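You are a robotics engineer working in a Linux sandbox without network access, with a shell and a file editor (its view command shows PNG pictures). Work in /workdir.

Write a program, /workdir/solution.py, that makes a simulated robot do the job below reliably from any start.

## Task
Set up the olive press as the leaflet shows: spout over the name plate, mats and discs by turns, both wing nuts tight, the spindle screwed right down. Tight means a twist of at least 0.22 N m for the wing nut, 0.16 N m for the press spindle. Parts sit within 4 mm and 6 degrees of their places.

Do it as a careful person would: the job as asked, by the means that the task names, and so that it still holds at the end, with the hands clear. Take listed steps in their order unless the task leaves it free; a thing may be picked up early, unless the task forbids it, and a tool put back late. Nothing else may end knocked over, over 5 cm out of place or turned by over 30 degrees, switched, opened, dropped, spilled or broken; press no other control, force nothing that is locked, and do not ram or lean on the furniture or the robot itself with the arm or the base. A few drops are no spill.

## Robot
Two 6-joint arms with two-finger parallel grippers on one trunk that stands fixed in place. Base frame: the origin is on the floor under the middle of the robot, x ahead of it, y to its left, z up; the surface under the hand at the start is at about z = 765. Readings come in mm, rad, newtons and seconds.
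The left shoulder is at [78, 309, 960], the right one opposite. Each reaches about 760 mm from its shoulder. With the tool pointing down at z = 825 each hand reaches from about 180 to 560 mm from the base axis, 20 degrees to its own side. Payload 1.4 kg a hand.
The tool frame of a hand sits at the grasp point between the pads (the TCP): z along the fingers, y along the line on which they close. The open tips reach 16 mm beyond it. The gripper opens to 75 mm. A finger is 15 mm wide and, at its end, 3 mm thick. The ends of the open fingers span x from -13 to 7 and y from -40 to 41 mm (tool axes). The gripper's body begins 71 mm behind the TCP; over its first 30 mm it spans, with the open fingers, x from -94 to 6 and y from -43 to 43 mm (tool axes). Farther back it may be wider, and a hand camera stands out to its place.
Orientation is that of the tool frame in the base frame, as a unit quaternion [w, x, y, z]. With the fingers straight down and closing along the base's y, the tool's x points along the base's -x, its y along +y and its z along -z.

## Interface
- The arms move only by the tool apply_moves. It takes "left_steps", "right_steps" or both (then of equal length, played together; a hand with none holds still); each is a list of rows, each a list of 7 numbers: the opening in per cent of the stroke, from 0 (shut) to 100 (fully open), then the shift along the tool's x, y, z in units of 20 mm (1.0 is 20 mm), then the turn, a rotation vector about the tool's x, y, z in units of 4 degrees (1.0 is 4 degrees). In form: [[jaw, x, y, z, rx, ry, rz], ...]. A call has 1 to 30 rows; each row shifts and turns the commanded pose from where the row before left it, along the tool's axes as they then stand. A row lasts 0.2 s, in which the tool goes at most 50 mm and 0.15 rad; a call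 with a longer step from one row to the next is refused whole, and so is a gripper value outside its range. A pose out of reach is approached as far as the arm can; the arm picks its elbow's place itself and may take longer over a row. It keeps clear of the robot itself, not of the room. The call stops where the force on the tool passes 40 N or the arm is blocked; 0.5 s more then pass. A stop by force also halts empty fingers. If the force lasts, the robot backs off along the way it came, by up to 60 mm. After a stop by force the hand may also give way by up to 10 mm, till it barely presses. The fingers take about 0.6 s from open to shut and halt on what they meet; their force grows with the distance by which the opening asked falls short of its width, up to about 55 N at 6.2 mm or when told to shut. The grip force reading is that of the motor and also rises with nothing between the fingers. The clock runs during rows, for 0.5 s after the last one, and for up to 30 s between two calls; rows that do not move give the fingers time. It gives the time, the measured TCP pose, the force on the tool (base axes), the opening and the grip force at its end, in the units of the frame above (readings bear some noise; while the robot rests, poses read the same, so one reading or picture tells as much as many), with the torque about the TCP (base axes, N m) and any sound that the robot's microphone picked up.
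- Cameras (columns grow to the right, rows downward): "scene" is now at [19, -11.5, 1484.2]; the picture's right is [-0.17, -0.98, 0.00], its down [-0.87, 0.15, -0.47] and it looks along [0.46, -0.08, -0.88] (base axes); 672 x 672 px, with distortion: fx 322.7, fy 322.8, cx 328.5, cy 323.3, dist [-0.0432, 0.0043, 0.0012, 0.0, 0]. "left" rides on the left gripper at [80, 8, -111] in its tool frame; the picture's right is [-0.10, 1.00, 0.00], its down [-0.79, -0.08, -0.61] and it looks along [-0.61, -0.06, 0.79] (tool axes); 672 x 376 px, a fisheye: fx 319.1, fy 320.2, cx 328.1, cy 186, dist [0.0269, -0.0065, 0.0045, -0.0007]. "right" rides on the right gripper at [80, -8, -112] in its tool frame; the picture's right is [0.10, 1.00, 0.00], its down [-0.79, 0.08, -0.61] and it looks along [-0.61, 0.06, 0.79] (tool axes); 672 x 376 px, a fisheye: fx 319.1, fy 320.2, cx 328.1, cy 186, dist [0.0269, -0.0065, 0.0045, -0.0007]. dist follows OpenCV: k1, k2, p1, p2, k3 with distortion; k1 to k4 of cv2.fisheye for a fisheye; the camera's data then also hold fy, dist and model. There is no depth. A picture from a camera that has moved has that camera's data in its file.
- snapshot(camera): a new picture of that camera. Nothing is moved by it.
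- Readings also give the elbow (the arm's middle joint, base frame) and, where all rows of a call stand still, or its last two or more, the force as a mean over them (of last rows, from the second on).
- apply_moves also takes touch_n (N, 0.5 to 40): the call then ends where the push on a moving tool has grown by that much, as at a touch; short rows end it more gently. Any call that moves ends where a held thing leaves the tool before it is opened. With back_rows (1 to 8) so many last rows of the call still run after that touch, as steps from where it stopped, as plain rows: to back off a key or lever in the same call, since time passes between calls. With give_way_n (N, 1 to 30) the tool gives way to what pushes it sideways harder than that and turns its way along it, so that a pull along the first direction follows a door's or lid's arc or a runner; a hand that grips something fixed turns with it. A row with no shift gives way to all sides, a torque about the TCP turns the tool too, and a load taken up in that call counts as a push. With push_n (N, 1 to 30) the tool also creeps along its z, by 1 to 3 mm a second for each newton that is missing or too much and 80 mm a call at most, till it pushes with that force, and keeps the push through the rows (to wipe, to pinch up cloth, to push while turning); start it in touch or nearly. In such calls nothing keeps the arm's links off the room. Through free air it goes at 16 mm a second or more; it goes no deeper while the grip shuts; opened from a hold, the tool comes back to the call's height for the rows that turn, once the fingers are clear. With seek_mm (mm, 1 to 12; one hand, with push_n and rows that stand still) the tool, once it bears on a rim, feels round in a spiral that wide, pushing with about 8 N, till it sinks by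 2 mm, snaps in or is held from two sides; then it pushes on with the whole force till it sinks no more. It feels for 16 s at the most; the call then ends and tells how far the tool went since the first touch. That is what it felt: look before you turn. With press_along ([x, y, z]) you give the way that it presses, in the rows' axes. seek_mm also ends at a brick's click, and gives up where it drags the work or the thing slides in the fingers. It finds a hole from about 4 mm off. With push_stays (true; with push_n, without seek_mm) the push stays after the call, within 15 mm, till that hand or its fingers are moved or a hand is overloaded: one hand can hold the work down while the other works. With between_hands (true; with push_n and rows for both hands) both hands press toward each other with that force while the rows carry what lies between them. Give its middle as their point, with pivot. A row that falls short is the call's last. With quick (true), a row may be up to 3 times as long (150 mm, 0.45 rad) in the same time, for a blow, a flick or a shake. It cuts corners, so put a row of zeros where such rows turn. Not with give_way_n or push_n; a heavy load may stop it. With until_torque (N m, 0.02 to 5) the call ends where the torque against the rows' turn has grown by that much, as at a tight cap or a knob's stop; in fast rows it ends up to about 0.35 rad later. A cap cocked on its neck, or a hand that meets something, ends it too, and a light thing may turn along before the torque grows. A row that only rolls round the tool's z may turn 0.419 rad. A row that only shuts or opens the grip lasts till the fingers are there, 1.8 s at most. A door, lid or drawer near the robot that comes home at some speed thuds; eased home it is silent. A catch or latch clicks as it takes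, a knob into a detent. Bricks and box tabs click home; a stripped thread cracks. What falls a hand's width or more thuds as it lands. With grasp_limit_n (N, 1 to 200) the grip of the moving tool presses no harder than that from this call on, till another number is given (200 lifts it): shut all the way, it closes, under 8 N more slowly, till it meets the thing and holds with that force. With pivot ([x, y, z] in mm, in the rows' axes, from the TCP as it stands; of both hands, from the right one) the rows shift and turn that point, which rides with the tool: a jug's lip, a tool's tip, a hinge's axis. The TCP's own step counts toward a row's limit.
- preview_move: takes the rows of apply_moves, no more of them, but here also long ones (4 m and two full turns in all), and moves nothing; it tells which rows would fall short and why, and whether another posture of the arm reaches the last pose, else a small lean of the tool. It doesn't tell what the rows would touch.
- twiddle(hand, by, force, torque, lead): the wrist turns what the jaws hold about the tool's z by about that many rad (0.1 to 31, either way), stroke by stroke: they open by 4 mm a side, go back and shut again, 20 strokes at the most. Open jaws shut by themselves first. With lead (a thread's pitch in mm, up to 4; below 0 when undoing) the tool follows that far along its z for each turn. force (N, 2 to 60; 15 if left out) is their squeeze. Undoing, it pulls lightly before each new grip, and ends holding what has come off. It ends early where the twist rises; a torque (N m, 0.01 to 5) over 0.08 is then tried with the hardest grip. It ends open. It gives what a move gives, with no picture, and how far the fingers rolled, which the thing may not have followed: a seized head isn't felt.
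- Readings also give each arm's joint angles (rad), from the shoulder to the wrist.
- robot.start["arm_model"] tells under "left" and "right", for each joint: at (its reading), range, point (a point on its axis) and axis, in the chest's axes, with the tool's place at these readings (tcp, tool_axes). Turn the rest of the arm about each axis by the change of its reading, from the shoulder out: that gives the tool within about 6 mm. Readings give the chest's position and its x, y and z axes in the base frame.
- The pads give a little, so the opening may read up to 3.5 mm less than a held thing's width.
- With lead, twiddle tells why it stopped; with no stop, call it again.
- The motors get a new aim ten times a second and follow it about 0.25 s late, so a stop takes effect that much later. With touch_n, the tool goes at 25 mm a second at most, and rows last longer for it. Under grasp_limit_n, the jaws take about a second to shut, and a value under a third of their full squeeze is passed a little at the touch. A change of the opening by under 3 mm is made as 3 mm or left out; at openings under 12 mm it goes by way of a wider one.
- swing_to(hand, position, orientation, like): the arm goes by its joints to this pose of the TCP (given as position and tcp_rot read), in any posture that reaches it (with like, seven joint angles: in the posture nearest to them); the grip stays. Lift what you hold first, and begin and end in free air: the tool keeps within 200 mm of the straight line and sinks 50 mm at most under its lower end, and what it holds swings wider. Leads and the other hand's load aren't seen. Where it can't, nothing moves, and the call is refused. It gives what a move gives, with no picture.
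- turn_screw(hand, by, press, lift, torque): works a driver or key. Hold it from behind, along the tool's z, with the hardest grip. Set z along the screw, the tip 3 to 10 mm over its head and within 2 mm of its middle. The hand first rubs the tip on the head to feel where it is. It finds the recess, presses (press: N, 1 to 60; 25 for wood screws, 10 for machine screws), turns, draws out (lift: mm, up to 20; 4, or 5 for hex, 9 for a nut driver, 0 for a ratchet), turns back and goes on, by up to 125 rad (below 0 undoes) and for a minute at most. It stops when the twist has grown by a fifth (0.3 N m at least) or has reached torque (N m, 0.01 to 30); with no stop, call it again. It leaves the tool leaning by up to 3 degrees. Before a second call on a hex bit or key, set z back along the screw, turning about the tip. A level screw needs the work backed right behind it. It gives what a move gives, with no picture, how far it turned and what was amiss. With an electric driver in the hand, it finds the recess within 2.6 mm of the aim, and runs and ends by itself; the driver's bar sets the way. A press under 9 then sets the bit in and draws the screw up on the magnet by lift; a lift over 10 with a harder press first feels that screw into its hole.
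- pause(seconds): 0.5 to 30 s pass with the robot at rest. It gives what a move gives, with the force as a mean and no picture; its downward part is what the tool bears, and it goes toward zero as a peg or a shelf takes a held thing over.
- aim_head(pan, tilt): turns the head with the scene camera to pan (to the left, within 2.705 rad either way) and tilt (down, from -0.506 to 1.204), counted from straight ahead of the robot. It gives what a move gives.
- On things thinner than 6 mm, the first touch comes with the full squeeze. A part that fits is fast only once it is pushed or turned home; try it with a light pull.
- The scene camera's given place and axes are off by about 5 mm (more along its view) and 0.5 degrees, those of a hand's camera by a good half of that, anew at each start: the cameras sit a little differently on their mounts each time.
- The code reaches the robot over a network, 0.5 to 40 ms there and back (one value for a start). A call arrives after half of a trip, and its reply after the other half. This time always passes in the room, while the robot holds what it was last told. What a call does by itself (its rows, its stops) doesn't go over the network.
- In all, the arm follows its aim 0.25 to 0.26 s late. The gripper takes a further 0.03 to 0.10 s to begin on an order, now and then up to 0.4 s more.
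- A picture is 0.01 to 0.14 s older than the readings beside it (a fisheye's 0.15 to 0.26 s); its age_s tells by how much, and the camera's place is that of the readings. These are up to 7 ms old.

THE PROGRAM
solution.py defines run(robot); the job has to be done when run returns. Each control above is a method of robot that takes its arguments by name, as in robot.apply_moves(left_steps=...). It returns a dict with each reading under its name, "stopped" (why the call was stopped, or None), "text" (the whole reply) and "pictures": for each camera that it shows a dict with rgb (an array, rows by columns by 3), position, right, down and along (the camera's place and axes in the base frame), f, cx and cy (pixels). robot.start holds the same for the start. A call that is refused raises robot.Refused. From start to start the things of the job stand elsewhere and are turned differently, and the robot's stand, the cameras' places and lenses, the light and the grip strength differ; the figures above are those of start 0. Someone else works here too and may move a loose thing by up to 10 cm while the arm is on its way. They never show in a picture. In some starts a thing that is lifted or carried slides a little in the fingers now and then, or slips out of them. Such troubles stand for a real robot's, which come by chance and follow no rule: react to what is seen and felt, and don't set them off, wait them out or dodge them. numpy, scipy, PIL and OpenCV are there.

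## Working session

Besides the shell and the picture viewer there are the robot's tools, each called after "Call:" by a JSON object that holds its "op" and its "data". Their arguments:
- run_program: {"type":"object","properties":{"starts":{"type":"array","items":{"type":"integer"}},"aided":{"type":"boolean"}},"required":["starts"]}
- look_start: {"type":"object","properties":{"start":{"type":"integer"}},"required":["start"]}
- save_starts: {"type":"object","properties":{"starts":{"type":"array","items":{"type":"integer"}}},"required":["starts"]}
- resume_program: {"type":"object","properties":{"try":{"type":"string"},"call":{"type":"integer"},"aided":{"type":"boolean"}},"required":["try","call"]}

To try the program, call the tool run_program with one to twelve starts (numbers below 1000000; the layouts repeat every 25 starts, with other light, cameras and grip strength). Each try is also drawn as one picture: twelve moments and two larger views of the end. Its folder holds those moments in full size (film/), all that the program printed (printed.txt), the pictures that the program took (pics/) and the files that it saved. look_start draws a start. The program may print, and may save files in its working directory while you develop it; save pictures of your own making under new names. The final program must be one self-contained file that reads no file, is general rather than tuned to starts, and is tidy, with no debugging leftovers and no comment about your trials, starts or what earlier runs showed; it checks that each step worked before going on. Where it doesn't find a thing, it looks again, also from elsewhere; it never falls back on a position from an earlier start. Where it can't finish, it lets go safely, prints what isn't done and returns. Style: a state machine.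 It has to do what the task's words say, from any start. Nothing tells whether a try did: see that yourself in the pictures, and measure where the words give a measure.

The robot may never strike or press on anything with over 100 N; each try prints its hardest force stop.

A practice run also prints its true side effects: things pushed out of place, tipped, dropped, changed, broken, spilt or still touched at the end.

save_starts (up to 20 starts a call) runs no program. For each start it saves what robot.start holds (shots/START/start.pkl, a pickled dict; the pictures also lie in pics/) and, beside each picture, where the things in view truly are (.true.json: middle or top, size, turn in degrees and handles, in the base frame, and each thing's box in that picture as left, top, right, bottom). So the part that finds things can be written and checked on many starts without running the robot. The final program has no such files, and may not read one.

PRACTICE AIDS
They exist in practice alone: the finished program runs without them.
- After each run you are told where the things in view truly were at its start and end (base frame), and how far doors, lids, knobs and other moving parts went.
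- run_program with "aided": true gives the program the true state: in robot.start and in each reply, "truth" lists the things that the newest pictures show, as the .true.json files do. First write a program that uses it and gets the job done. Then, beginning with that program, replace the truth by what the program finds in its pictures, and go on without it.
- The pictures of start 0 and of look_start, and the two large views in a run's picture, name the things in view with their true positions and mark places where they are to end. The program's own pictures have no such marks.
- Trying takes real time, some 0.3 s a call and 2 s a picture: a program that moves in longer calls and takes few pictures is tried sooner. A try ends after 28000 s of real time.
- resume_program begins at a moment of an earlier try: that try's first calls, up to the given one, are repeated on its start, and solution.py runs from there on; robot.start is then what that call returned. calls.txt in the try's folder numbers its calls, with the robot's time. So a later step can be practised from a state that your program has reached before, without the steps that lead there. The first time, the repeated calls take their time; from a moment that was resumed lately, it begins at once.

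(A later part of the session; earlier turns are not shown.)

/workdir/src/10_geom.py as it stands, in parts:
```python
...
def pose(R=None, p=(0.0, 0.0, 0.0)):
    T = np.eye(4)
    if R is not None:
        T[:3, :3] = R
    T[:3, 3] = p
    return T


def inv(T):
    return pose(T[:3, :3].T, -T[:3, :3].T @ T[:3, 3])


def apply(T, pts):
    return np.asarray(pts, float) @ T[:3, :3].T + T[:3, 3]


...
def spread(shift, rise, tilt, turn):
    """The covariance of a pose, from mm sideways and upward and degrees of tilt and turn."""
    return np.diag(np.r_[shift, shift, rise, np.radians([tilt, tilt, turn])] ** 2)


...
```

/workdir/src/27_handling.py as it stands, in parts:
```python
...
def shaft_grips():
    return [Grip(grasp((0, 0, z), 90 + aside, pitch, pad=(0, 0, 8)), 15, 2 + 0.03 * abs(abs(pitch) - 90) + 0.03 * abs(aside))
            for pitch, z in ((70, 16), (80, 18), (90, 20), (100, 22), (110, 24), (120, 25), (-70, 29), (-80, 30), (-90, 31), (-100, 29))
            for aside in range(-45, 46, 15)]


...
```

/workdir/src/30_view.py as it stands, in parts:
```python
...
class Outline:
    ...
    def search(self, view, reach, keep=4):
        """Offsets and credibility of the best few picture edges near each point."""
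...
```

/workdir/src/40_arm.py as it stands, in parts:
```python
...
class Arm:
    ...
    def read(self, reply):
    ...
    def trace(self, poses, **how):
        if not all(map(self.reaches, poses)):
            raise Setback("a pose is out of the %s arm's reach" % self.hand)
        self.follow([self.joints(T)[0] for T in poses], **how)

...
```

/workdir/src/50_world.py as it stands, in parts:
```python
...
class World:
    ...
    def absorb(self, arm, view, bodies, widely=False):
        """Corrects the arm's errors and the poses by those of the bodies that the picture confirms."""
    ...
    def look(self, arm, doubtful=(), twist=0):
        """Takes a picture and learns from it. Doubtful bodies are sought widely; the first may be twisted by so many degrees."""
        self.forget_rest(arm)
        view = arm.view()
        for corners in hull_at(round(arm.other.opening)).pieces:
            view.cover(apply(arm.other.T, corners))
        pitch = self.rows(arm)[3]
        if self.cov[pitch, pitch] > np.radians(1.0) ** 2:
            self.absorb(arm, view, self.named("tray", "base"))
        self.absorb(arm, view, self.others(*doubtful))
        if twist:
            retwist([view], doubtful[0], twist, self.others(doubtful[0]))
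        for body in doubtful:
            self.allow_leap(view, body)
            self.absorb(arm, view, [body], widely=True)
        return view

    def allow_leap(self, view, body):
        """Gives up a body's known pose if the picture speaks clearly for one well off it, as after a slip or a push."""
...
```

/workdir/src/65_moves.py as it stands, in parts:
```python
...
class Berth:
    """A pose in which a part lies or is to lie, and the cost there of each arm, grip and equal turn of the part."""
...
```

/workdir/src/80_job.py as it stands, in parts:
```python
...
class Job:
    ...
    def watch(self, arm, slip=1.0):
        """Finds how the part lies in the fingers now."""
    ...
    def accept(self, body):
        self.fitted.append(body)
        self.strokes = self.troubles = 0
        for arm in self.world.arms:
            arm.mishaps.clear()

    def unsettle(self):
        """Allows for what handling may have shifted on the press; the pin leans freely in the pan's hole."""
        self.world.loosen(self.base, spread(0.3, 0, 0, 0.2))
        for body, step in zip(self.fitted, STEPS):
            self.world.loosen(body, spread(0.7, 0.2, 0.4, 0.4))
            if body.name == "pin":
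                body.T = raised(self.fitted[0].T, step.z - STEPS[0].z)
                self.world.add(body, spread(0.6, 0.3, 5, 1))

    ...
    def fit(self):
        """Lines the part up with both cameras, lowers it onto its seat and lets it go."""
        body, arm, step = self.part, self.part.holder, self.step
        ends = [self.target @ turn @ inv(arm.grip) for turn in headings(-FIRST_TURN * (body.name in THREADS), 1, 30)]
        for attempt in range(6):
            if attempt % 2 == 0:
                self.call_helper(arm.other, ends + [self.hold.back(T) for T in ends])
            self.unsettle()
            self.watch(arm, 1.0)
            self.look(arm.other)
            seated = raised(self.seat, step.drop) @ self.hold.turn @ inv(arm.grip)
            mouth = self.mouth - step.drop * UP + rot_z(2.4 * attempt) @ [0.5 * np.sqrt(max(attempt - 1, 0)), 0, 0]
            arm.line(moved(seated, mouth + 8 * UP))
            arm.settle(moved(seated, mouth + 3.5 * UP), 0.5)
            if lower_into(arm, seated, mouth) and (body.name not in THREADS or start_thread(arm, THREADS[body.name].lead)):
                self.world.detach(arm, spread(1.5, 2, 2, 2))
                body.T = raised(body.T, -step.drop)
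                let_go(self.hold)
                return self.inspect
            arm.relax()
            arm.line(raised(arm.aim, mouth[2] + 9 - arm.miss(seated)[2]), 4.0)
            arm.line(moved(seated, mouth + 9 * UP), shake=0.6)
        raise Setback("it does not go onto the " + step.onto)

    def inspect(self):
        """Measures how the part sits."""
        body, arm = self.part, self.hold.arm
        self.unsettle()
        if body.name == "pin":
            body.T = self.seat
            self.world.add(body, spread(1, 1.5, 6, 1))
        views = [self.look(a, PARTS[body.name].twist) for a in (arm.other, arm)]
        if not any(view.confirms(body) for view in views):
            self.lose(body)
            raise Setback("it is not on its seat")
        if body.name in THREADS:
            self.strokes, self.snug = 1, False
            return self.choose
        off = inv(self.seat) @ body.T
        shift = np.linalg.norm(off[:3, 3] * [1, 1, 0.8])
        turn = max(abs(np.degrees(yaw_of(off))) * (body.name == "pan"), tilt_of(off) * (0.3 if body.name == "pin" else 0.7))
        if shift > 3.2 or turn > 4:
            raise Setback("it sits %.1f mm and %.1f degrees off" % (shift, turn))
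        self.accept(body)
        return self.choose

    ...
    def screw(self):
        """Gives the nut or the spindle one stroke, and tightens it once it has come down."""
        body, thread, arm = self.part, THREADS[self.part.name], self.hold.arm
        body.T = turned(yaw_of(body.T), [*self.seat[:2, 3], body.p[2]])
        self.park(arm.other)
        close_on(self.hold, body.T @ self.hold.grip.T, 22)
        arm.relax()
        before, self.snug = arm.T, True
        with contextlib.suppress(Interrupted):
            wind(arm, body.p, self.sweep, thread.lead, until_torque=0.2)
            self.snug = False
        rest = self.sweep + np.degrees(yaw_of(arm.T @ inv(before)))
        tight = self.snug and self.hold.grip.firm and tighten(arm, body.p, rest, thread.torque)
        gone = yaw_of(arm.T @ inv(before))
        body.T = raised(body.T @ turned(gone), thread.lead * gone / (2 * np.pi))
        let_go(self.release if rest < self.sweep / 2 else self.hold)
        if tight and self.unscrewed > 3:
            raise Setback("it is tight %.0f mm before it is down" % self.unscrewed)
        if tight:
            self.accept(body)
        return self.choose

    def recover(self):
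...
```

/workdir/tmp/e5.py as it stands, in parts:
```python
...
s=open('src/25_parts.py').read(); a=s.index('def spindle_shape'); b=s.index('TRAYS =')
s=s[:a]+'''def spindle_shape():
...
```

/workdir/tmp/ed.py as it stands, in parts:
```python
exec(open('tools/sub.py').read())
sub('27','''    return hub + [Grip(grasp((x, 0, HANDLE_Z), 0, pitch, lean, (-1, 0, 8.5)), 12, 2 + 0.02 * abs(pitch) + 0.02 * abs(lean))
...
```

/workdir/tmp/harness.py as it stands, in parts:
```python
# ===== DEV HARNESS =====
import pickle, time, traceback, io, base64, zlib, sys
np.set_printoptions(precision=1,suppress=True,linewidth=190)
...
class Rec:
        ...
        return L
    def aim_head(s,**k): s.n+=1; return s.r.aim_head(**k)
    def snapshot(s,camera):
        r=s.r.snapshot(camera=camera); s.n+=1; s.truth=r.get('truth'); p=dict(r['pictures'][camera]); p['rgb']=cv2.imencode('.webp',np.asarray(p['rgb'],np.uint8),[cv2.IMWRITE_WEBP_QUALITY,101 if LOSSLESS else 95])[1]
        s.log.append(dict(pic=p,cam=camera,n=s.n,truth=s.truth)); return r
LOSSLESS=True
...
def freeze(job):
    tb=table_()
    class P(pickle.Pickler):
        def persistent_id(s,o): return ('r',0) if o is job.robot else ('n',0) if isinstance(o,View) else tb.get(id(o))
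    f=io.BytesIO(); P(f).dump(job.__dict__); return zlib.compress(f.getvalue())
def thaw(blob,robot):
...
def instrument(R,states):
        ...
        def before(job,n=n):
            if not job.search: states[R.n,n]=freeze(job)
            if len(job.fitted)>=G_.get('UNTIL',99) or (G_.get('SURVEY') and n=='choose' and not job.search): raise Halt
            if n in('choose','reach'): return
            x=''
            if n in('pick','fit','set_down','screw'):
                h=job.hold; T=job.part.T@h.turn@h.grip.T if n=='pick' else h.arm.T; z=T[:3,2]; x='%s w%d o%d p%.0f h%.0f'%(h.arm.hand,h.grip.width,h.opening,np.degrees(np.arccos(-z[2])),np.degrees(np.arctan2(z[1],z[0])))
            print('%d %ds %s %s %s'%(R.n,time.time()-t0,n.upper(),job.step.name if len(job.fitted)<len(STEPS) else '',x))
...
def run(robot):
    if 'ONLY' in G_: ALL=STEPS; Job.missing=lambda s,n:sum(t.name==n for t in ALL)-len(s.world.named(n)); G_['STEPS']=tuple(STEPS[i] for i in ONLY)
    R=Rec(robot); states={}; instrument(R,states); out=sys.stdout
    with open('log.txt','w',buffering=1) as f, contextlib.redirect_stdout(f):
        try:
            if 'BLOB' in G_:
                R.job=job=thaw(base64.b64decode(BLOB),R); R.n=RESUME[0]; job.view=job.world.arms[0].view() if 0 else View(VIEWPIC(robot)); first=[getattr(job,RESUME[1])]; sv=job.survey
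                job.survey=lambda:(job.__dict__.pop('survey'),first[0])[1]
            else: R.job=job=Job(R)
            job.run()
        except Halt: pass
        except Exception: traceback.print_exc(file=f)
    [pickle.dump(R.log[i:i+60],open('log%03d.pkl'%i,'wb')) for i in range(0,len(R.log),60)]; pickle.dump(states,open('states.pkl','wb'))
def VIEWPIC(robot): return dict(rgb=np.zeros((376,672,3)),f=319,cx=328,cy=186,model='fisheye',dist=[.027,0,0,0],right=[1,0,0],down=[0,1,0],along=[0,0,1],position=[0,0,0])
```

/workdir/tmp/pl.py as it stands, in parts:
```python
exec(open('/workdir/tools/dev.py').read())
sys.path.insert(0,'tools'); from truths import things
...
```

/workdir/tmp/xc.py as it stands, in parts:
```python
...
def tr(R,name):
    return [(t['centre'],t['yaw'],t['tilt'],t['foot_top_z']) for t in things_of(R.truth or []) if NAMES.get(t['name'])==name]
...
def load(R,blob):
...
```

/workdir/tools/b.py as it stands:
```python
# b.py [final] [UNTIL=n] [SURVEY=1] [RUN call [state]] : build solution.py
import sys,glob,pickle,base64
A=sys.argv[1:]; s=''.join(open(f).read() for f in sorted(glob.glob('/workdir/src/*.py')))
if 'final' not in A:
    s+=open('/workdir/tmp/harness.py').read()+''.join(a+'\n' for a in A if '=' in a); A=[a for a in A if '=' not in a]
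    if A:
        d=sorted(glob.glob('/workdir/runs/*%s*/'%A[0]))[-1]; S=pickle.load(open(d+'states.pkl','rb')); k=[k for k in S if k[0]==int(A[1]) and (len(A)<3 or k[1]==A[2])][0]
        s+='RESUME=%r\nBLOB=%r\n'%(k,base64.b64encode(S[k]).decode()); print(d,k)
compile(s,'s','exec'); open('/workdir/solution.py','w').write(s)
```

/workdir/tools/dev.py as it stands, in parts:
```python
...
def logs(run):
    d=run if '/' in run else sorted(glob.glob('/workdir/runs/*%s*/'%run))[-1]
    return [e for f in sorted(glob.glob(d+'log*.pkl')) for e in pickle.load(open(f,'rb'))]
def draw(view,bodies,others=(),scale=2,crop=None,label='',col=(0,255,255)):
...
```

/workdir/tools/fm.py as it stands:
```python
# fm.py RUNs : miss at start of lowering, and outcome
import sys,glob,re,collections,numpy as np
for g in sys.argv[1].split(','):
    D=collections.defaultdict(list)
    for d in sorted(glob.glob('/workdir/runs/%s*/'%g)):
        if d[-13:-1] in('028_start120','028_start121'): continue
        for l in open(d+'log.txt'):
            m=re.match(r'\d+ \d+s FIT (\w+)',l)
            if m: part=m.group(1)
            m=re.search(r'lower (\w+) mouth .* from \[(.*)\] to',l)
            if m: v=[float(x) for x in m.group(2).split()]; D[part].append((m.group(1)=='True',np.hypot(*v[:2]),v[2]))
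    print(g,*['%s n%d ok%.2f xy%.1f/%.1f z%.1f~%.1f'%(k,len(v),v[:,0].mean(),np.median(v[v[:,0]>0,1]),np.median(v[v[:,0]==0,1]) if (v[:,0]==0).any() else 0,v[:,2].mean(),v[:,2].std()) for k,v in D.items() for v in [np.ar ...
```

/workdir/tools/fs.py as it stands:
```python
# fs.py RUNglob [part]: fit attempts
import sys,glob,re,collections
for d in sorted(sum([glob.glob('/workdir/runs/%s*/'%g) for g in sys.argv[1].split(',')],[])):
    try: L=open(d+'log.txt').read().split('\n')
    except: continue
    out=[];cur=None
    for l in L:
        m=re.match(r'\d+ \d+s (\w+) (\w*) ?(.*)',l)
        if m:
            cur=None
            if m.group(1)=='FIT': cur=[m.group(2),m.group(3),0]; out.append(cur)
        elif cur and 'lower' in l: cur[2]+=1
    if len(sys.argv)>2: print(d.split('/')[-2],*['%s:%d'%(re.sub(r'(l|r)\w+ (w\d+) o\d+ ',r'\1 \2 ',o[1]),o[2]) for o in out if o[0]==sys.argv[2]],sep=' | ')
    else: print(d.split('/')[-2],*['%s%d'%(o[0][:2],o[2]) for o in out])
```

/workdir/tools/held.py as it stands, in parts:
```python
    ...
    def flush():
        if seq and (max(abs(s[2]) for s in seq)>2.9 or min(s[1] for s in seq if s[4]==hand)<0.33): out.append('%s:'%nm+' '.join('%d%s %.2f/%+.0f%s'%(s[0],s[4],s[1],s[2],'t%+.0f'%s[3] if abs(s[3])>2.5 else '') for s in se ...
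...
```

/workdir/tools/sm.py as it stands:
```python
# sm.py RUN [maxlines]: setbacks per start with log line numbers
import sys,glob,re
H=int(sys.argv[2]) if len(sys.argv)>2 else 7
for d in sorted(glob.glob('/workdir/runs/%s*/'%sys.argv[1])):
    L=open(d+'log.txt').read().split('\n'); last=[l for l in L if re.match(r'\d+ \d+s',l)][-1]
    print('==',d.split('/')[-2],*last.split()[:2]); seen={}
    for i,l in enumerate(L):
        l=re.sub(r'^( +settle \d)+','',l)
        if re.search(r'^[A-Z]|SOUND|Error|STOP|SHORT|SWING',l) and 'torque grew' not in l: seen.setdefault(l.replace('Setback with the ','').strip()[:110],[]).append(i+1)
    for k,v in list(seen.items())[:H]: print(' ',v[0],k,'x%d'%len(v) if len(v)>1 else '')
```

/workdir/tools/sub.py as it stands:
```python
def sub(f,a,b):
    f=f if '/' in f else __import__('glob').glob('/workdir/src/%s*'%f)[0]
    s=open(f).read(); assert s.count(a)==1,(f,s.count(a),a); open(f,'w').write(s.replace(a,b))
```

```bash
cd /workdir && cp -r src tmp/src_bak3 && python - <<'E'
exec(open('tools/sub.py').read())
sub('80','''    def unsettle(self):
        """Allows for what handling may have shifted on the press; the pin leans freely in the pan's hole."""''','''    def unsettle(self, lean=0.7):
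        """Allows for what handling may have shifted on the press, and for the pin to lean by so many degrees in the pan's hole."""''')
sub('80','spread(0.6, 0.3, 5, 1))','spread(0.6, 0.3, lean, 1))')
sub('80','''            self.unsettle()
            self.watch(arm, 1.0)''','''            self.unsettle(max(attempt - 1, 0.7))
            self.watch(arm, 1.0)''')
sub('80','spread(1, 1.5, 6, 1))','spread(0.8, 1.5, 1, 1))')
sub('50','''        for body in doubtful:
            self.allow_leap(view, body)
            self.absorb(arm, view, [body], widely=True)''','''        if doubtful:
            self.allow_leap(view, doubtful[0])
        for body in doubtful:
            self.absorb(arm, view, [body], widely=True)''')
sub('50','Doubtful bodies are sought widely; the first may be twisted by so many degrees.','Doubtful bodies are sought widely; the first may have leapt, or twisted so far.')
sub('27','''((70, 16), (80, 18), (90, 20), (100, 22), (110, 24), (120, 25), (-70, 29), (-80, 30), (-90, 31), (-100, 29))
            for aside in range(-45, 46, 15)]''','''((80, 15), (90, 17.5), (100, 21), (110, 24), (120, 25), (-70, 27), (-80, 29), (-90, 31), (-100, 29))
            for aside in range(-30, 31, 15)]''')
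sub('80','''        if tight:
            self.accept(body)
        return self.choose''','''        if tight:
            self.accept(body)
        self.troubles *= self.snug
        return self.choose''')
H='/workdir/tmp/harness.py'
sub(H,"f=io.BytesIO(); P(f).dump(job.__dict__); return zlib.compress(f.getvalue())","""d=dict(job.__dict__)
    if d['berth']: b=d['berth']; d['berth']=Berth.__new__(Berth); d['berth'].body,d['berth'].rises=b.body,b.rises
    f=io.BytesIO(); P(f).dump(d); return zlib.compress(f.getvalue())""")
sub(H,"        s.log.append(dict(pic=p","""        if s.log: s.flush()
        s.log.append(dict(pic=p""")
sub(H,"    def aim_head(","""    def flush(s):
        with open('log%03d.pkl'%((len(s.log)-1)//60*60),'ab') as f: pickle.dump([s.log[-1]],f)
        s.log[-1]=None
    def aim_head(""")
sub(H,"[pickle.dump(R.log[i:i+60],open('log%03d.pkl'%i,'wb')) for i in range(0,len(R.log),60)]; pickle.dump(states,open('states.pkl','wb'))","R.log and R.flush(); pickle.dump(states,open('states.pkl','wb'))")
sub(H,"            if n in('choose','reach'): return\n","            if n=='inspect' or n=='recover': pickle.dump(states,open('states.pkl','wb')); R.trace.write('RSS %d MB\\n'%(resource.getrusage(0).ru_maxrss/1024))\n            if n in('choose','reach'): return\n")
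sub(H,"import pickle, time,","import resource, pickle, time,")
sub('/workdir/tools/dev.py',"for e in pickle.load(open(f,'rb'))]","for e in chunks(f)]\ndef chunks(f):\n    f=open(f,'rb')\n    while f.peek(1): yield from pickle.load(f)")
E
cat tmp/pl.py | head -30; time OMP_NUM_THREADS=1 /usr/bin/time -v python tmp/pl.py 0,4,5,6,14,16,17,20,21,22 spindle 2>&1 | grep -E '^[0-9]|Maximum res|spindle'
```

```text
exec(open('/workdir/tools/dev.py').read())
sys.path.insert(0,'tools'); from truths import things
class FR: pass
def build(s):
    r=FR(); r.start=pickle.load(open(f'shots/{s}/start.pkl','rb')); W=World([Arm(r,h) for h in('right','left')])
    for t in things(s):
        k=NAMES.get(t['name']); c=np.array(t['centre'],float)
        if not k or k=='leaflet': continue
        yaw=np.radians(t['yaw']+(90 if k in('base','pan','beam') else 0)); T=turned(yaw,[*c[:2],t['foot_top_z'][0]]); sh=SHAPES[k]
        if k=='pan': T=T@pose(p=(15,0,0))
        if k=='tray': sh=TRAYS[int(c[1]<-60)]; T=turned(yaw,[*c[:2],TABLE])
        if k=='beam' and t['tilt']>8: T=turned(wrap(yaw,np.pi),c)@tipped(0,t['tilt']*(1 if t['tilt']>50 else -1),0)@pose(p=(0,0,-10))
        elif k=='beam': T[2,3]=c[2]-10
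        if k=='spindle' and t['tilt']>8: T=turned(yaw,[*c[:2],c[2]])@tipped(t['tilt']*SG,0,0)@pose(p=(0,0,-30))
        W.add(Body(k,sh,T),np.eye(6))
    B=W.named('base')[0]; W.add(Body('leaflet',SHAPES['leaflet'],turned(0,[B.p[0]+110,B.p[1]+40,TABLE])),np.eye(6)); return W,B
SG=int(os.environ.get('SG',1))
def desc(b,h):
    T=b.body.T@h.turn@h.grip.T; z=T[:3,2]; return '%s w%d p%d h%d'%(h.arm.hand[0],h.grip.width,np.degrees(np.arccos(-z[2])),np.degrees(np.arctan2(z[1],z[0])))
if __name__=='__main__':
  for s in map(int,sys.argv[1].split(',')):
    W,B=build(s); fitted=[]; out='%d'%s
    for st in STEPS:
        seat=B.T@pose(p=(0,st.y,st.z)); on=[b for b in [B]+fitted if b.name==st.onto][0]; rise=on.p[2]+st.mouth-seat[2,3]+HOVER; t0=time.time()
        C=[b for b in W.named(st.name) if b not in fitted]
        if not C: out+=' |%s missing'%st.name; C=[Body(st.name,SHAPES[st.name],seat)]; W.add(C[0],np.eye(6)); b=C[0]
        elif len(sys.argv)>2 and st.name not in sys.argv[2].split(','): b=C[0]
        else:
            (c,ch),b=min(((plan_move(W,b,seat,(st.drop,rise)),b) for b in C),key=lambda x:x[0][0])
            out+=' |%s %.0f %s%s'%(st.name,c,' ; '.join(desc(*l[0])+'>'+desc(*l[1]).split(' ',2)[2] for l in ch),' T%d'%(time.time()-t0)*(time.time()-t0>3))
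real	0m0.002s
user	0m0.001s
sys	0m0.002s
```

```bash
cd /workdir && export OMP_NUM_THREADS=1; echo "import resource;print('RSS',resource.getrusage(0).ru_maxrss/1024)" > /tmp/x.py; time python -c "
import sys;sys.argv=['p','0,4,5,6,14,16,17,20,21,22','spindle'];exec(open('tmp/pl.py').read());exec(open('/tmp/x.py').read())"; head -20 src/10_geom.py
```

```text
0 |spindle 31 r w12 p17 h-37>p75 h70
4 |spindle 33 r w12 p33 h19>p77 h50
5 |spindle 18 r w24 p54 h84>p54 h44
6 |spindle 30 r w12 p16 h30>p75 h40
14 |spindle 33 r w12 p18 h3>p75 h40
16 |spindle 18 r w24 p54 h84>p54 h45
17 |spindle 41 r w12 p10 h13>p90 h29
20 |spindle 39 r w15 p12 h35>p10 h90 ; r w15 p10 h90>p80 h39
21 |spindle 33 r w12 p19 h-5>p75 h40
22 |spindle 38 r w15 p22 h10>p21 h-90 ; r w15 p10 h-89>p80 h39
RSS 144.265625
import collections
import contextlib
import copy
import functools
import itertools

import cv2
import numpy as np
from scipy.linalg import block_diag
from scipy.spatial import ConvexHull, Delaunay
from scipy.spatial.transform import Rotation

UP = np.array([0.0, 0.0, 1.0])
DOWN_POSE = np.diag([-1.0, 1.0, -1.0])
PAD = (1.0, 0.0, 7.0)


class Setback(Exception):
    """A step did not work; the state machine looks again and goes on from what it sees."""

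real	0m9.815s
user	0m9.623s
sys	0m0.180s
```

```bash
cd /workdir && cat > tmp/osc.py <<'E'
exec(open('/workdir/tools/dev.py').read())
import re
for r in sys.argv[1:]:
    L=logs(r); tr={}
    for l in open(glob.glob('runs/*%s*/trace.txt'%r)[-1]):
        m=re.match(r'(\d+) (\w) (\S+) .*pos\[(.*?)\]',l)
        if m: tr[int(m.group(1))]=(m.group(2),m.group(3),np.array(eval(m.group(4))))
    D=collections.defaultdict(list)
    for e in L:
        if e['cam']=='scene' or e['n']-1 not in tr or tr[e['n']-1][0]!=e['cam'][0]: continue
        p=e['pic']; C=pose(np.column_stack([p['right'],p['down'],p['along']]),p['position'])
        D[e['cam']].append((tr[e['n']-1][1].split('<')[0],apply(inv(C),tr[e['n']-1][2])))
    for c,v in D.items():
        m=np.median([x for _,x in v],0)
        for k in sorted({k for k,_ in v}): print(r,c,k,np.sort([np.linalg.norm(x-m) for kk,x in v if kk==k]).round(1)[::-1][:14])
E
python tmp/osc.py 033_start102 033_start122
```

```text
033_start102 right line [0.4 0.3 0.3 0.3 0.3 0.3 0.3 0.2 0.2 0.1 0.1]
033_start102 right set_jaws [0.4 0.4 0.4 0.1]
033_start102 right travel [1.3 0.6 0.6 0.5 0.5 0.5 0.5 0.5 0.5 0.4 0.4 0.4 0.4 0.4]
033_start102 left line [0.4 0.3 0.2 0.2 0.1]
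033_start102 left travel [0.4 0.3 0.3 0.2 0.2 0.2 0.2]
033_start122 right let_go [0.3]
033_start122 right line [0.6 0.5 0.5 0.5 0.4 0.4 0.3 0.3 0.3 0.3]
033_start122 right set_jaws [0.6]
033_start122 right travel [0.7 0.7 0.6 0.6 0.6 0.6 0.5 0.5 0.5 0.5 0.5 0.5 0.5 0.5]
033_start122 left line [0.6 0.5 0.4 0.1 0.1]
033_start122 left travel [0.7 0.4 0.4 0.3 0.3 0.3 0.2 0.2 0.2 0.2 0.1 0.1 0.1]
```

```bash
cd /workdir && python tools/fm.py 025,033; grep -E 'settle<fit' runs/033_start105/trace.txt | sed 's/line<settle<fit//; s/open.*F/F/' | head -40
```

```text
025
  pan n15 ok0.80 xy1.0/7.5 z2.9~1.6
  pin n15 ok0.80 xy1.4/1.3 z3.3~1.7
  mat n38 ok0.89 xy1.2/1.9 z2.7~1.7
  disc n23 ok1.00 xy0.9/0.0 z3.4~1.2
  block n13 ok0.77 xy1.0/0.7 z3.1~1.2
  beam n21 ok0.48 xy0.9/0.9 z3.4~1.6
  nut n13 ok1.00 xy1.5/0.0 z1.6~2.6
  spindle n13 ok0.92 xy0.6/0.7 z2.9~1.5
033
  pan n12 ok1.00 xy1.2/0.0 z3.2~1.7
  pin n13 ok1.00 xy1.1/0.0 z3.2~1.3
  mat n50 ok0.72 xy0.8/1.4 z2.9~1.6
  disc n38 ok0.63 xy0.7/1.0 z3.4~1.0
  block n15 ok0.80 xy0.9/0.9 z3.2~1.1
  beam n19 ok0.63 xy1.0/1.1 z4.0~1.7
  nut n26 ok1.00 xy0.8/0.0 z3.3~2.0
  spindle n7 ok1.00 xy1.1/0.0 z2.4~0.8
```

```bash
cd /workdir && python tools/b.py
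```

```text
(no output)
```

Call:
{"op": "run_program", "data": {"starts": [108,109,115,118,123,128,141,142], "aided": true}}

```text
start 108: the program ran to its end; ended at 2947 s after 1251 calls; force stops 0; side effects: none; picture: runs/034_start108/film.png
truly, at the start (base frame, mm): olive press base middle [511.0, -60.0, 846.0], turned -90.0 degrees; oil pan middle [350.0, 234.0, 783.0], turned -20.0 degrees; centre pin middle [348.0, 128.0, 809.0], turned -90.0 degrees; steel disc middle [538.0, 133.0, 787.0], turned -90.0 degrees; filled olive mat middle [438.0, 133.0, 791.0], turned -90.0 degrees; steel disc middle [448.0, 233.0, 787.0], turned -90.0 degrees; filled olive mat middle [543.0, 233.0, 791.0], turned -90.0 degrees; filled olive mat middle [426.0, -238.0, 791.0], turned -91.0 degrees; cross beam middle [328.0, -279.0, 791.0], turned 103.0 degrees; pressing block middle [529.0, -357.0, 786.0], turned -91.0 degrees; wing nut middle [415.0, -316.0, 784.0], turned -21.0 degrees; wing nut middle [467.0, -372.0, 784.0], turned 108.0 degrees; press spindle middle [531.0, -250.0, 803.0], turned -81.0 degrees; press part tray middle [430.0, -308.0, 780.0], turned -91.0 degrees; press part tray middle [443.0, 198.0, 778.0], turned -90.0 degrees; wire napkin holder middle [630.0, 545.0, 811.0], turned 166.0 degrees
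truly, at the end (base frame, mm): olive press base middle [511.0, -60.0, 846.0], turned -90.0 degrees; oil pan middle [496.0, -60.0, 807.0], turned -91.0 degrees; steel disc middle [512.0, -60.0, 826.0], turned -136.0 degrees; filled olive mat middle [511.0, -61.0, 835.0], turned -161.0 degrees; steel disc middle [511.0, -61.0, 844.0], turned -171.0 degrees; filled olive mat middle [511.0, -61.0, 853.0], turned -151.0 degrees; filled olive mat middle [511.0, -60.0, 817.0], turned -10.0 degrees; cross beam middle [511.0, -59.0, 907.0], turned -90.0 degrees; pressing block middle [512.0, -60.0, 873.0], turned -101.0 degrees; wing nut middle [511.0, -135.0, 928.0], turned 38.0 degrees; wing nut middle [512.0, 15.0, 928.0], turned -158.0 degrees; press spindle middle [511.0, -59.0, 918.0], turned -129.0 degrees; press part tray middle [430.0, -308.0, 780.0], turned -91.0 degrees; press part tray middle [443.0, 198.0, 778.0], turned -90.0 degrees; wire napkin holder middle [630.0, 545.0, 811.0], turned 166.0 degrees; white napkin middle [630.0, 545.0, 778.0], its own corners [[723.0, 600.0, 777.0], [717.0, 602.0, 778.0], [718.0, 597.0, 779.0], [718.0, 595.0, 780.0]], 27% lying open

start 109: the program ran to its end; ended at 3004 s after 1274 calls; force stops 0; side effects: none; picture: runs/034_start109/film.png
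truly, at the start (base frame, mm): olive press base middle [508.0, -62.0, 846.0], turned -91.0 degrees; oil pan middle [338.0, 225.0, 783.0], turned -20.0 degrees; centre pin middle [337.0, 119.0, 809.0], turned -90.0 degrees; steel disc middle [527.0, 126.0, 787.0], turned -90.0 degrees; filled olive mat middle [427.0, 125.0, 791.0], turned -90.0 degrees; steel disc middle [436.0, 225.0, 787.0], turned -90.0 degrees; filled olive mat middle [531.0, 226.0, 791.0], turned -90.0 degrees; filled olive mat middle [426.0, -238.0, 791.0], turned -91.0 degrees; cross beam middle [286.0, -375.0, 788.0], turned 89.0 degrees; pressing block middle [638.0, -355.0, 778.0], turned 172.0 degrees; wing nut middle [412.0, -327.0, 784.0], turned 35.0 degrees; wing nut middle [415.0, -397.0, 784.0], turned -134.0 degrees; press spindle middle [531.0, -250.0, 803.0], turned -81.0 degrees; press part tray middle [430.0, -308.0, 780.0], turned -91.0 degrees; press part tray middle [431.0, 190.0, 778.0], turned -90.0 degrees; wire napkin holder middle [630.0, 545.0, 811.0], turned 166.0 degrees
truly, at the end (base frame, mm): olive press base middle [509.0, -62.0, 846.0], turned -91.0 degrees; oil pan middle [495.0, -62.0, 807.0], turned -92.0 degrees; steel disc middle [509.0, -63.0, 826.0], turned -130.0 degrees; filled olive mat middle [510.0, -63.0, 835.0], turned -145.0 degrees; steel disc middle [510.0, -62.0, 844.0], turned 158.0 degrees; filled olive mat middle [508.0, -62.0, 853.0], turned 168.0 degrees; filled olive mat middle [509.0, -62.0, 817.0], turned -52.0 degrees; cross beam middle [509.0, -62.0, 907.0], turned -91.0 degrees; pressing block middle [510.0, -62.0, 873.0], turned -118.0 degrees; wing nut middle [508.0, -137.0, 928.0], turned 56.0 degrees; wing nut middle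 [510.0, 13.0, 928.0], turned -159.0 degrees; press spindle middle [509.0, -62.0, 918.0], turned -111.0 degrees; press part tray middle [430.0, -308.0, 780.0], turned -91.0 degrees; press part tray middle [431.0, 190.0, 778.0], turned -90.0 degrees; wire napkin holder middle [630.0, 545.0, 811.0], turned 166.0 degrees; white napkin middle [630.0, 545.0, 778.0], its own corners [[723.0, 600.0, 777.0], [717.0, 602.0, 778.0], [718.0, 597.0, 779.0], [718.0, 595.0, 780.0]], 27% lying open

start 115: the program ran to its end; ended at 2848 s after 1242 calls; force stops 0; side effects: none; picture: runs/034_start115/film.png
truly, at the start (base frame, mm): olive press base middle [511.0, -60.0, 846.0], turned -90.0 degrees; oil pan middle [341.0, 227.0, 783.0], turned -19.0 degrees; centre pin middle [340.0, 121.0, 809.0], turned -89.0 degrees; steel disc middle [530.0, 128.0, 787.0], turned -89.0 degrees; filled olive mat middle [430.0, 127.0, 791.0], turned -89.0 degrees; steel disc middle [439.0, 227.0, 787.0], turned -89.0 degrees; filled olive mat middle [534.0, 228.0, 791.0], turned -89.0 degrees; filled olive mat middle [426.0, -238.0, 791.0], turned -91.0 degrees; cross beam middle [350.0, -291.0, 791.0], turned 98.0 degrees; pressing block middle [529.0, -357.0, 786.0], turned -91.0 degrees; wing nut middle [415.0, -316.0, 784.0], turned -21.0 degrees; wing nut middle [429.0, -402.0, 784.0], turned -41.0 degrees; press spindle middle [556.0, -254.0, 803.0], turned 45.0 degrees; press part tray middle [430.0, -308.0, 780.0], turned -91.0 degrees; press part tray middle [434.0, 192.0, 778.0], turned -89.0 degrees; wire napkin holder middle [630.0, 545.0, 811.0], turned 166.0 degrees
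truly, at the end (base frame, mm): olive press base middle [511.0, -60.0, 846.0], turned -90.0 degrees; oil pan middle [497.0, -60.0, 807.0], turned -90.0 degrees; steel disc middle [512.0, -60.0, 844.0], turned -66.0 degrees; filled olive mat middle [512.0, -60.0, 835.0], turned -84.0 degrees; steel disc middle [512.0, -60.0, 826.0], turned -126.0 degrees; filled olive mat middle [511.0, -61.0, 853.0], turned -154.0 degrees; filled olive mat middle [511.0, -60.0, 817.0], turned -21.0 degrees; cross beam middle [511.0, -61.0, 907.0], turned 90.0 degrees; pressing block middle [511.0, -60.0, 873.0], turned -1.0 degrees; wing nut middle [511.0, 15.0, 928.0], turned 24.0 degrees; wing nut middle [511.0, -135.0, 928.0], turned 19.0 degrees; press spindle middle [511.0, -61.0, 918.0], turned 52.0 degrees; press part tray middle [430.0, -308.0, 780.0], turned -91.0 degrees; press part tray middle [434.0, 192.0, 778.0], turned -89.0 degrees; wire napkin holder middle [630.0, 545.0, 811.0], turned 166.0 degrees; white napkin middle [630.0, 545.0, 778.0], its own corners [[723.0, 600.0, 777.0], [717.0, 602.0, 778.0], [718.0, 597.0, 779.0], [718.0, 595.0, 780.0]], 27% lying open

start 118: the program ran to its end; ended at 3138 s after 1346 calls; force stops 0; side effects: none; picture: runs/034_start118/film.png
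truly, at the start (base frame, mm): olive press base middle [511.0, -60.0, 846.0], turned -90.0 degrees; oil pan middle [339.0, 225.0, 783.0], turned -18.0 degrees; centre pin middle [340.0, 119.0, 809.0], turned -88.0 degrees; steel disc middle [530.0, 130.0, 787.0], turned -88.0 degrees; filled olive mat middle [430.0, 127.0, 791.0], turned -88.0 degrees; steel disc middle [437.0, 227.0, 787.0], turned -88.0 degrees; filled olive mat middle [532.0, 230.0, 791.0], turned -88.0 degrees; filled olive mat middle [423.0, -239.0, 791.0], turned -90.0 degrees; cross beam middle [307.0, -378.0, 790.0], turned 100.0 degrees; pressing block middle [607.0, -342.0, 778.0], turned -148.0 degrees; wing nut middle [383.0, -319.0, 784.0], turned -75.0 degrees; wing nut middle [383.0, -405.0, 784.0], turned 115.0 degrees; press spindle middle [548.0, -224.0, 803.0], turned 127.0 degrees; press part tray middle [428.0, -309.0, 780.0], turned -90.0 degrees; press part tray middle [433.0, 192.0, 778.0], turned -88.0 degrees
truly, at the end (base frame, mm): olive press base middle [511.0, -60.0, 846.0], turned -90.0 degrees; oil pan middle [496.0, -60.0, 807.0], turned -90.0 degrees; steel disc middle [511.0, -60.0, 826.0], turned 179.0 degrees; filled olive mat middle [512.0, -59.0, 835.0], turned -169.0 degrees; steel disc middle [512.0, -59.0, 844.0], turned -48.0 degrees; filled olive mat middle [511.0, -60.0, 853.0], turned -168.0 degrees; filled olive mat middle [512.0, -60.0, 817.0], turned -51.0 degrees; cross beam middle [511.0, -60.0, 907.0], turned -90.0 degrees; pressing block middle [510.0, -58.0, 873.0], turned -58.0 degrees; wing nut middle [511.0, 15.0, 928.0], turned 25.0 degrees; wing nut middle [511.0, -135.0, 928.0], turned -167.0 degrees; press spindle middle [511.0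, -60.0, 918.0], turned -155.0 degrees; press part tray middle [428.0, -309.0, 780.0], turned -90.0 degrees; press part tray middle [433.0, 192.0, 778.0], turned -88.0 degrees; wire napkin holder middle [630.0, 545.0, 811.0], turned 166.0 degrees; white napkin middle [630.0, 545.0, 778.0], its own corners [[723.0, 600.0, 777.0], [717.0, 602.0, 778.0], [718.0, 597.0, 779.0], [718.0, 595.0, 780.0]], 27% lying open

start 123: the program ran to its end; ended at 2950 s after 1261 calls; force stops 0; side effects: none; picture: runs/034_start123/film.png
truly, at the start (base frame, mm): olive press base middle [511.0, -60.0, 846.0], turned -90.0 degrees; oil pan middle [338.0, 238.0, 783.0], turned -17.0 degrees; centre pin middle [341.0, 132.0, 809.0], turned -87.0 degrees; steel disc middle [531.0, 146.0, 787.0], turned -87.0 degrees; filled olive mat middle [431.0, 141.0, 791.0], turned -87.0 degrees; steel disc middle [436.0, 242.0, 787.0], turned -87.0 degrees; filled olive mat middle [531.0, 246.0, 791.0], turned -87.0 degrees; filled olive mat middle [426.0, -238.0, 791.0], turned -91.0 degrees; cross beam middle [348.0, -403.0, 789.0], turned -83.0 degrees; pressing block middle [632.0, -329.0, 778.0], turned 118.0 degrees; wing nut middle [477.0, -324.0, 784.0], turned 104.0 degrees; wing nut middle [414.0, -407.0, 784.0], turned -80.0 degrees; press spindle middle [531.0, -250.0, 803.0], turned -81.0 degrees; press part tray middle [430.0, -308.0, 780.0], turned -91.0 degrees; press part tray middle [433.0, 206.0, 778.0], turned -87.0 degrees; wire napkin holder middle [630.0, 545.0, 811.0], turned 166.0 degrees
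truly, at the end (base frame, mm): olive press base middle [511.0, -60.0, 846.0], turned -90.0 degrees; oil pan middle [496.0, -61.0, 807.0], turned -90.0 degrees; steel disc middle [511.0, -61.0, 844.0], turned -91.0 degrees; filled olive mat middle [511.0, -62.0, 835.0], turned -160.0 degrees; steel disc middle [510.0, -60.0, 826.0], turned -155.0 degrees; filled olive mat middle [511.0, -61.0, 853.0], turned 162.0 degrees; filled olive mat middle [509.0, -61.0, 817.0], turned -151.0 degrees; cross beam middle [510.0, -59.0, 907.0], turned 90.0 degrees; pressing block middle [511.0, -61.0, 873.0], turned 179.0 degrees; wing nut middle [511.0, -135.0, 928.0], turned -170.0 degrees; wing nut middle [511.0, 15.0, 928.0], turned 30.0 degrees; press spindle middle [510.0, -59.0, 918.0], turned -100.0 degrees; press part tray middle [430.0, -308.0, 780.0], turned -91.0 degrees; press part tray middle [433.0, 207.0, 778.0], turned -87.0 degrees; wire napkin holder middle [630.0, 545.0, 811.0], turned 166.0 degrees; white napkin middle [630.0, 545.0, 778.0], its own corners [[723.0, 600.0, 777.0], [717.0, 602.0, 778.0], [718.0, 597.0, 779.0], [718.0, 595.0, 780.0]], 27% lying open

start 128: the program ran to its end; ended at 2997 s after 1308 calls; force stops 0; side effects: none; picture: runs/034_start128/film.png
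truly, at the start (base frame, mm): olive press base middle [511.0, -60.0, 846.0], turned -90.0 degrees; oil pan middle [349.0, 230.0, 783.0], turned -21.0 degrees; centre pin middle [345.0, 124.0, 809.0], turned -91.0 degrees; steel disc middle [535.0, 125.0, 787.0], turned -91.0 degrees; filled olive mat middle [435.0, 127.0, 791.0], turned -91.0 degrees; steel disc middle [447.0, 227.0, 787.0], turned -91.0 degrees; filled olive mat middle [542.0, 225.0, 791.0], turned -91.0 degrees; filled olive mat middle [426.0, -238.0, 791.0], turned -91.0 degrees; cross beam middle [251.0, -340.0, 781.0], turned -92.0 degrees; pressing block middle [529.0, -357.0, 786.0], turned -91.0 degrees; wing nut middle [392.0, -327.0, 784.0], turned 99.0 degrees; wing nut middle [406.0, -395.0, 784.0], turned -112.0 degrees; press spindle middle [531.0, -250.0, 803.0], turned -81.0 degrees; press part tray middle [430.0, -308.0, 780.0], turned -91.0 degrees; press part tray middle [441.0, 192.0, 778.0], turned -91.0 degrees; wire napkin holder middle [630.0, 545.0, 811.0], turned 166.0 degrees
truly, at the end (base frame, mm): olive press base middle [511.0, -60.0, 846.0], turned -90.0 degrees; oil pan middle [496.0, -60.0, 807.0], turned -90.0 degrees; steel disc middle [510.0, -61.0, 844.0], turned -100.0 degrees; filled olive mat middle [510.0, -60.0, 835.0], turned -161.0 degrees; steel disc middle [512.0, -60.0, 826.0], turned 140.0 degrees; filled olive mat middle [510.0, -62.0, 853.0], turned 170.0 degrees; filled olive mat middle [512.0, -60.0, 817.0], turned -52.0 degrees; cross beam middle [511.0, -60.0, 907.0], turned 90.0 degrees; pressing block middle [510.0, -60.0, 873.0], turned 9.0 degrees; wing nut middle [511.0, -135.0, 928.0], turned 6.0 degrees; wing nut middle [511.0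, 15.0, 928.0], turned -104.0 degrees; press spindle middle [511.0, -60.0, 918.0], turned -125.0 degrees; press part tray middle [430.0, -308.0, 780.0], turned -91.0 degrees; press part tray middle [441.0, 192.0, 778.0], turned -91.0 degrees; wire napkin holder middle [630.0, 545.0, 811.0], turned 166.0 degrees; white napkin middle [630.0, 545.0, 778.0], its own corners [[723.0, 600.0, 777.0], [717.0, 602.0, 778.0], [718.0, 597.0, 779.0], [718.0, 595.0, 780.0]], 27% lying open

start 141: the program ran to its end; ended at 3397 s after 1469 calls; force stops 0; side effects: none; picture: runs/034_start141/film.png
truly, at the start (base frame, mm): olive press base middle [552.0, -14.0, 846.0], turned -89.0 degrees; oil pan middle [358.0, 249.0, 784.0], turned -98.0 degrees; centre pin middle [378.0, 175.0, 809.0], turned -91.0 degrees; steel disc middle [569.0, 175.0, 787.0], turned -91.0 degrees; filled olive mat middle [469.0, 177.0, 791.0], turned -91.0 degrees; steel disc middle [481.0, 277.0, 787.0], turned -91.0 degrees; filled olive mat middle [576.0, 275.0, 791.0], turned -91.0 degrees; filled olive mat middle [476.0, -188.0, 791.0], turned -91.0 degrees; cross beam middle [340.0, -275.0, 789.0], turned 75.0 degrees; pressing block middle [579.0, -307.0, 786.0], turned -91.0 degrees; wing nut middle [492.0, -263.0, 784.0], turned 58.0 degrees; wing nut middle [478.0, -326.0, 784.0], turned 9.0 degrees; press spindle middle [581.0, -200.0, 803.0], turned -81.0 degrees; press part tray middle [480.0, -258.0, 780.0], turned -91.0 degrees; press part tray middle [475.0, 242.0, 778.0], turned -91.0 degrees
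truly, at the end (base frame, mm): olive press base middle [552.0, -14.0, 846.0], turned -89.0 degrees; oil pan middle [537.0, -14.0, 807.0], turned -89.0 degrees; steel disc middle [553.0, -14.0, 844.0], turned -128.0 degrees; filled olive mat middle [553.0, -13.0, 835.0], turned -170.0 degrees; steel disc middle [552.0, -14.0, 826.0], turned 179.0 degrees; filled olive mat middle [552.0, -15.0, 853.0], turned -170.0 degrees; filled olive mat middle [552.0, -13.0, 817.0], turned -150.0 degrees; cross beam middle [552.0, -13.0, 907.0], turned 91.0 degrees; pressing block middle [552.0, -14.0, 873.0], turned 19.0 degrees; wing nut middle [551.0, 61.0, 928.0], turned 26.0 degrees; wing nut middle [553.0, -89.0, 928.0], turned -42.0 degrees; press spindle middle [552.0, -13.0, 918.0], turned -119.0 degrees; press part tray middle [480.0, -258.0, 780.0], turned -91.0 degrees; press part tray middle [475.0, 242.0, 778.0], turned -91.0 degrees

start 142: the program ran to its end; ended at 2916 s after 1258 calls; force stops 0; side effects: none; picture: runs/034_start142/film.png
truly, at the start (base frame, mm): olive press base middle [511.0, -60.0, 846.0], turned -90.0 degrees; oil pan middle [338.0, 232.0, 783.0], turned -22.0 degrees; centre pin middle [333.0, 126.0, 809.0], turned -92.0 degrees; steel disc middle [523.0, 125.0, 787.0], turned -92.0 degrees; filled olive mat middle [423.0, 128.0, 791.0], turned -92.0 degrees; steel disc middle [436.0, 228.0, 787.0], turned -92.0 degrees; filled olive mat middle [531.0, 225.0, 791.0], turned -92.0 degrees; filled olive mat middle [426.0, -238.0, 791.0], turned -91.0 degrees; cross beam middle [330.0, -306.0, 791.0], turned -91.0 degrees; pressing block middle [626.0, -346.0, 778.0], turned 173.0 degrees; wing nut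 middle [399.0, -311.0, 784.0], turned 95.0 degrees; wing nut middle [450.0, -358.0, 784.0], turned 7.0 degrees; press spindle middle [556.0, -231.0, 785.0], turned -167.0 degrees; press part tray middle [430.0, -308.0, 780.0], turned -91.0 degrees; press part tray middle [430.0, 193.0, 778.0], turned -92.0 degrees; wire napkin holder middle [630.0, 545.0, 811.0], turned 166.0 degrees
truly, at the end (base frame, mm): olive press base middle [511.0, -60.0, 846.0], turned -90.0 degrees; oil pan middle [496.0, -61.0, 807.0], turned -89.0 degrees; steel disc middle [510.0, -60.0, 844.0], turned -127.0 degrees; filled olive mat middle [511.0, -61.0, 835.0], turned -30.0 degrees; steel disc middle [511.0, -60.0, 826.0], turned -131.0 degrees; filled olive mat middle [510.0, -60.0, 853.0], turned -154.0 degrees; filled olive mat middle [511.0, -59.0, 817.0], turned -53.0 degrees; cross beam middle [510.0, -61.0, 907.0], turned -90.0 degrees; pressing block middle [511.0, -60.0, 873.0], turned -87.0 degrees; wing nut middle [511.0, 15.0, 928.0], turned -152.0 degrees; wing nut middle [511.0, -135.0, 928.0], turned 57.0 degrees; press spindle middle [510.0, -61.0, 918.0], turned 131.0 degrees; press part tray middle [430.0, -308.0, 780.0], turned -91.0 degrees; press part tray middle [430.0, 193.0, 778.0], turned -92.0 degrees; wire napkin holder middle [630.0, 545.0, 811.0], turned 166.0 degrees; white napkin middle [630.0, 545.0, 778.0], its own corners [[723.0, 600.0, 777.0], [717.0, 602.0, 778.0], [718.0, 597.0, 779.0], [718.0, 595.0, 780.0]], 27% lying open
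```

```bash
cd /workdir; python tools/sm.py 034 10; python tools/fm.py 034; python tools/fs.py 034; for d in runs/034*; do grep RSS $d/trace.txt | tail -1; done | tr '\n' ' '; cat > tools/tq.py <<'E'
# tq.py RUN : final torque of each tighten sequence
import sys,glob,re
for d in sorted(glob.glob('/workdir/runs/%s*/'%sys.argv[1])):
    out=[];cur=[]
    for l in open(d+'trace.txt'):
        if 'tighten' in l: cur.append((float(l.split()[-1]),float(re.search(r'open (\S+)',l).group(1)),l.split()[0]))
        elif cur: out.append('%s:%.2f/n%d/o%+.1f'%(cur[-1][2],cur[-1][0],len(cur),cur[-1][1]-cur[0][1])); cur=[]
    print(d.split('/')[-2],*out)
E
echo; python tools/tq.py 034
```

```text
== 034_start108 1248 5303s
  28 STOP 44 stopped in row 4 (left hand): the held thing left the tool; the commanded pose is now the measured one 
  29 pan: stopped in row 4 (left hand): the held thing left the tool; the commanded pose is now the measured one. 
  40 pan: no free way for the left arm. 
  135 STOP 313 stopped in row 5 (right hand): the held thing left the tool; the commanded pose is now the measured o 
  136 block: stopped in row 5 (right hand): the held thing left the tool; the commanded pose is now the measured one 
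  216 SWING 528 [-2.   0.6 -6.1] None 
  245 SWING 612 [ 0.  -3.1  5.5] None 
  410 SWING 1060 [1.3 0.6 8.1] None 
  480 The press is set up. 
== 034_start109 1271 5472s
  131 nut: it is not where it was. 
  445 SWING 1158 [0.5 2.2 5.9] None 
  490 The press is set up. 
== 034_start115 1238 5216s
  474 The press is set up. 
== 034_start118 1342 5744s
  26 pan: no free way for the left arm. x2
  34 SHORT 41 nd out of reach, approached as far as the arm can: row 8 (row 8: the arm would meet the robot's body; 
  35 pan: the left arm fell short. 
  38 SWING refused 42 it found no way there; nothing moved 
  92 mat: something is in the fingers' way. 
  436 spindle: something is in the fingers' way. 
  504 The press is set up. 
== 034_start123 1258 5391s
  45 pin: it sits 3.3 mm and 0.8 degrees off. 
  468 The press is set up. 
== 034_start128 1305 5610s
  168 nut: something is in the fingers' way. 
  496 The press is set up. 
== 034_start141 1465 6108s
  29 pan: it is not where it was. 
  156 beam: no free way for the right arm. x2
  455 STOP 1162 stopped in row 18 (right hand): the held thing left the tool; the commanded pose is now the measured 
  458 nut: something is in the fingers' way. 
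  460 STOP 1174 stopped in row 3 (right hand): the held thing left the tool; the commanded pose is now the measured  
  461 nut: stopped in row 3 (right hand): the held thing left the tool; the commanded pose is now the measured one. 
  465 STOP 1181 stopped in row 10 (right hand): the held thing left the tool; the commanded pose is now the measured 
  466 nut: stopped in row 10 (right hand): the held thing left the tool; the commanded pose is now the measured one. 
  577 The press is set up. 
== 034_start142 1254 5168s
  223 SWING 595 [-2.2  0.6 -6.2] None 
  460 The press is set up. 
034
  pan n8 ok1.00 xy1.0/0.0 z4.4~1.9
  pin n9 ok1.00 xy1.1/0.0 z2.6~1.4
  mat n29 ok0.83 xy0.7/1.6 z3.3~1.3
  disc n17 ok0.94 xy1.1/0.5 z3.4~2.3
  block n8 ok1.00 xy1.0/0.0 z2.8~1.0
  beam n15 ok0.53 xy1.1/0.8 z3.1~1.4
  nut n17 ok1.00 xy1.2/0.0 z3.2~1.8
  spindle n8 ok1.00 xy0.7/0.0 z2.4~2.0
034_start108 pa1 pi1 ma1 di1 ma1 di1 ma1 bl1 be1 nu1 nu1 sp1
034_start109 pa1 pi1 ma1 di1 ma1 di1 ma1 bl1 be1 nu1 nu1 sp1
034_start115 pa1 pi1 ma1 di2 ma1 di1 ma1 bl1 be3 nu1 nu1 sp1
034_start118 pa1 pi1 ma1 di1 ma6 di1 ma1 bl1 be1 nu1 nu2 sp1
034_start123 pa1 pi1 pi1 ma1 di1 ma1 di1 ma1 bl1 be1 nu1 nu1 sp1
034_start128 pa1 pi1 ma1 di1 ma1 di1 ma1 bl1 be6 nu1 nu1 sp1
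034_start141 pa1 pi1 ma1 di1 ma1 di1 ma1 bl1 be1 nu1 nu1 sp1
034_start142 pa1 pi1 ma1 di1 ma1 di1 ma1 bl1 be1 nu1 nu1 sp1
RSS 382 MB RSS 370 MB RSS 411 MB RSS 337 MB RSS 369 MB RSS 363 MB RSS 273 MB RSS 367 MB 
034_start108 719:0.47/n5/o+0.0 982:0.47/n5/o+0.0 1246:0.57/n5/o+0.0
034_start109 655:0.67/n3/o+0.1 998:0.83/n17/o+0.3 1269:0.47/n4/o+0.0
034_start115 691:0.47/n4/o+0.0 976:0.51/n5/o+0.0 1236:0.52/n4/o+0.0
034_start118 752:0.49/n5/o+0.2 1060:0.48/n3/o+0.0 1340:0.56/n6/o-0.1
034_start123 676:0.56/n2/o+0.0 972:0.52/n3/o+0.0 1256:0.52/n4/o+0.4
034_start128 698:0.38/n8/o+1.2 1016:0.86/n20/o+0.0 1303:0.57/n4/o+0.0
034_start141 812:0.52/n3/o+0.0 1130:0.18/n8/o+1.2 1196:0.49/n2/o+0.2 1463:0.57/n4/o+0.0
034_start142 658:0.48/n2/o+0.0 974:0.62/n4/o+0.4 1236:0.31/n3/o+0.0 1252:0.89/n2/o+0.2
```

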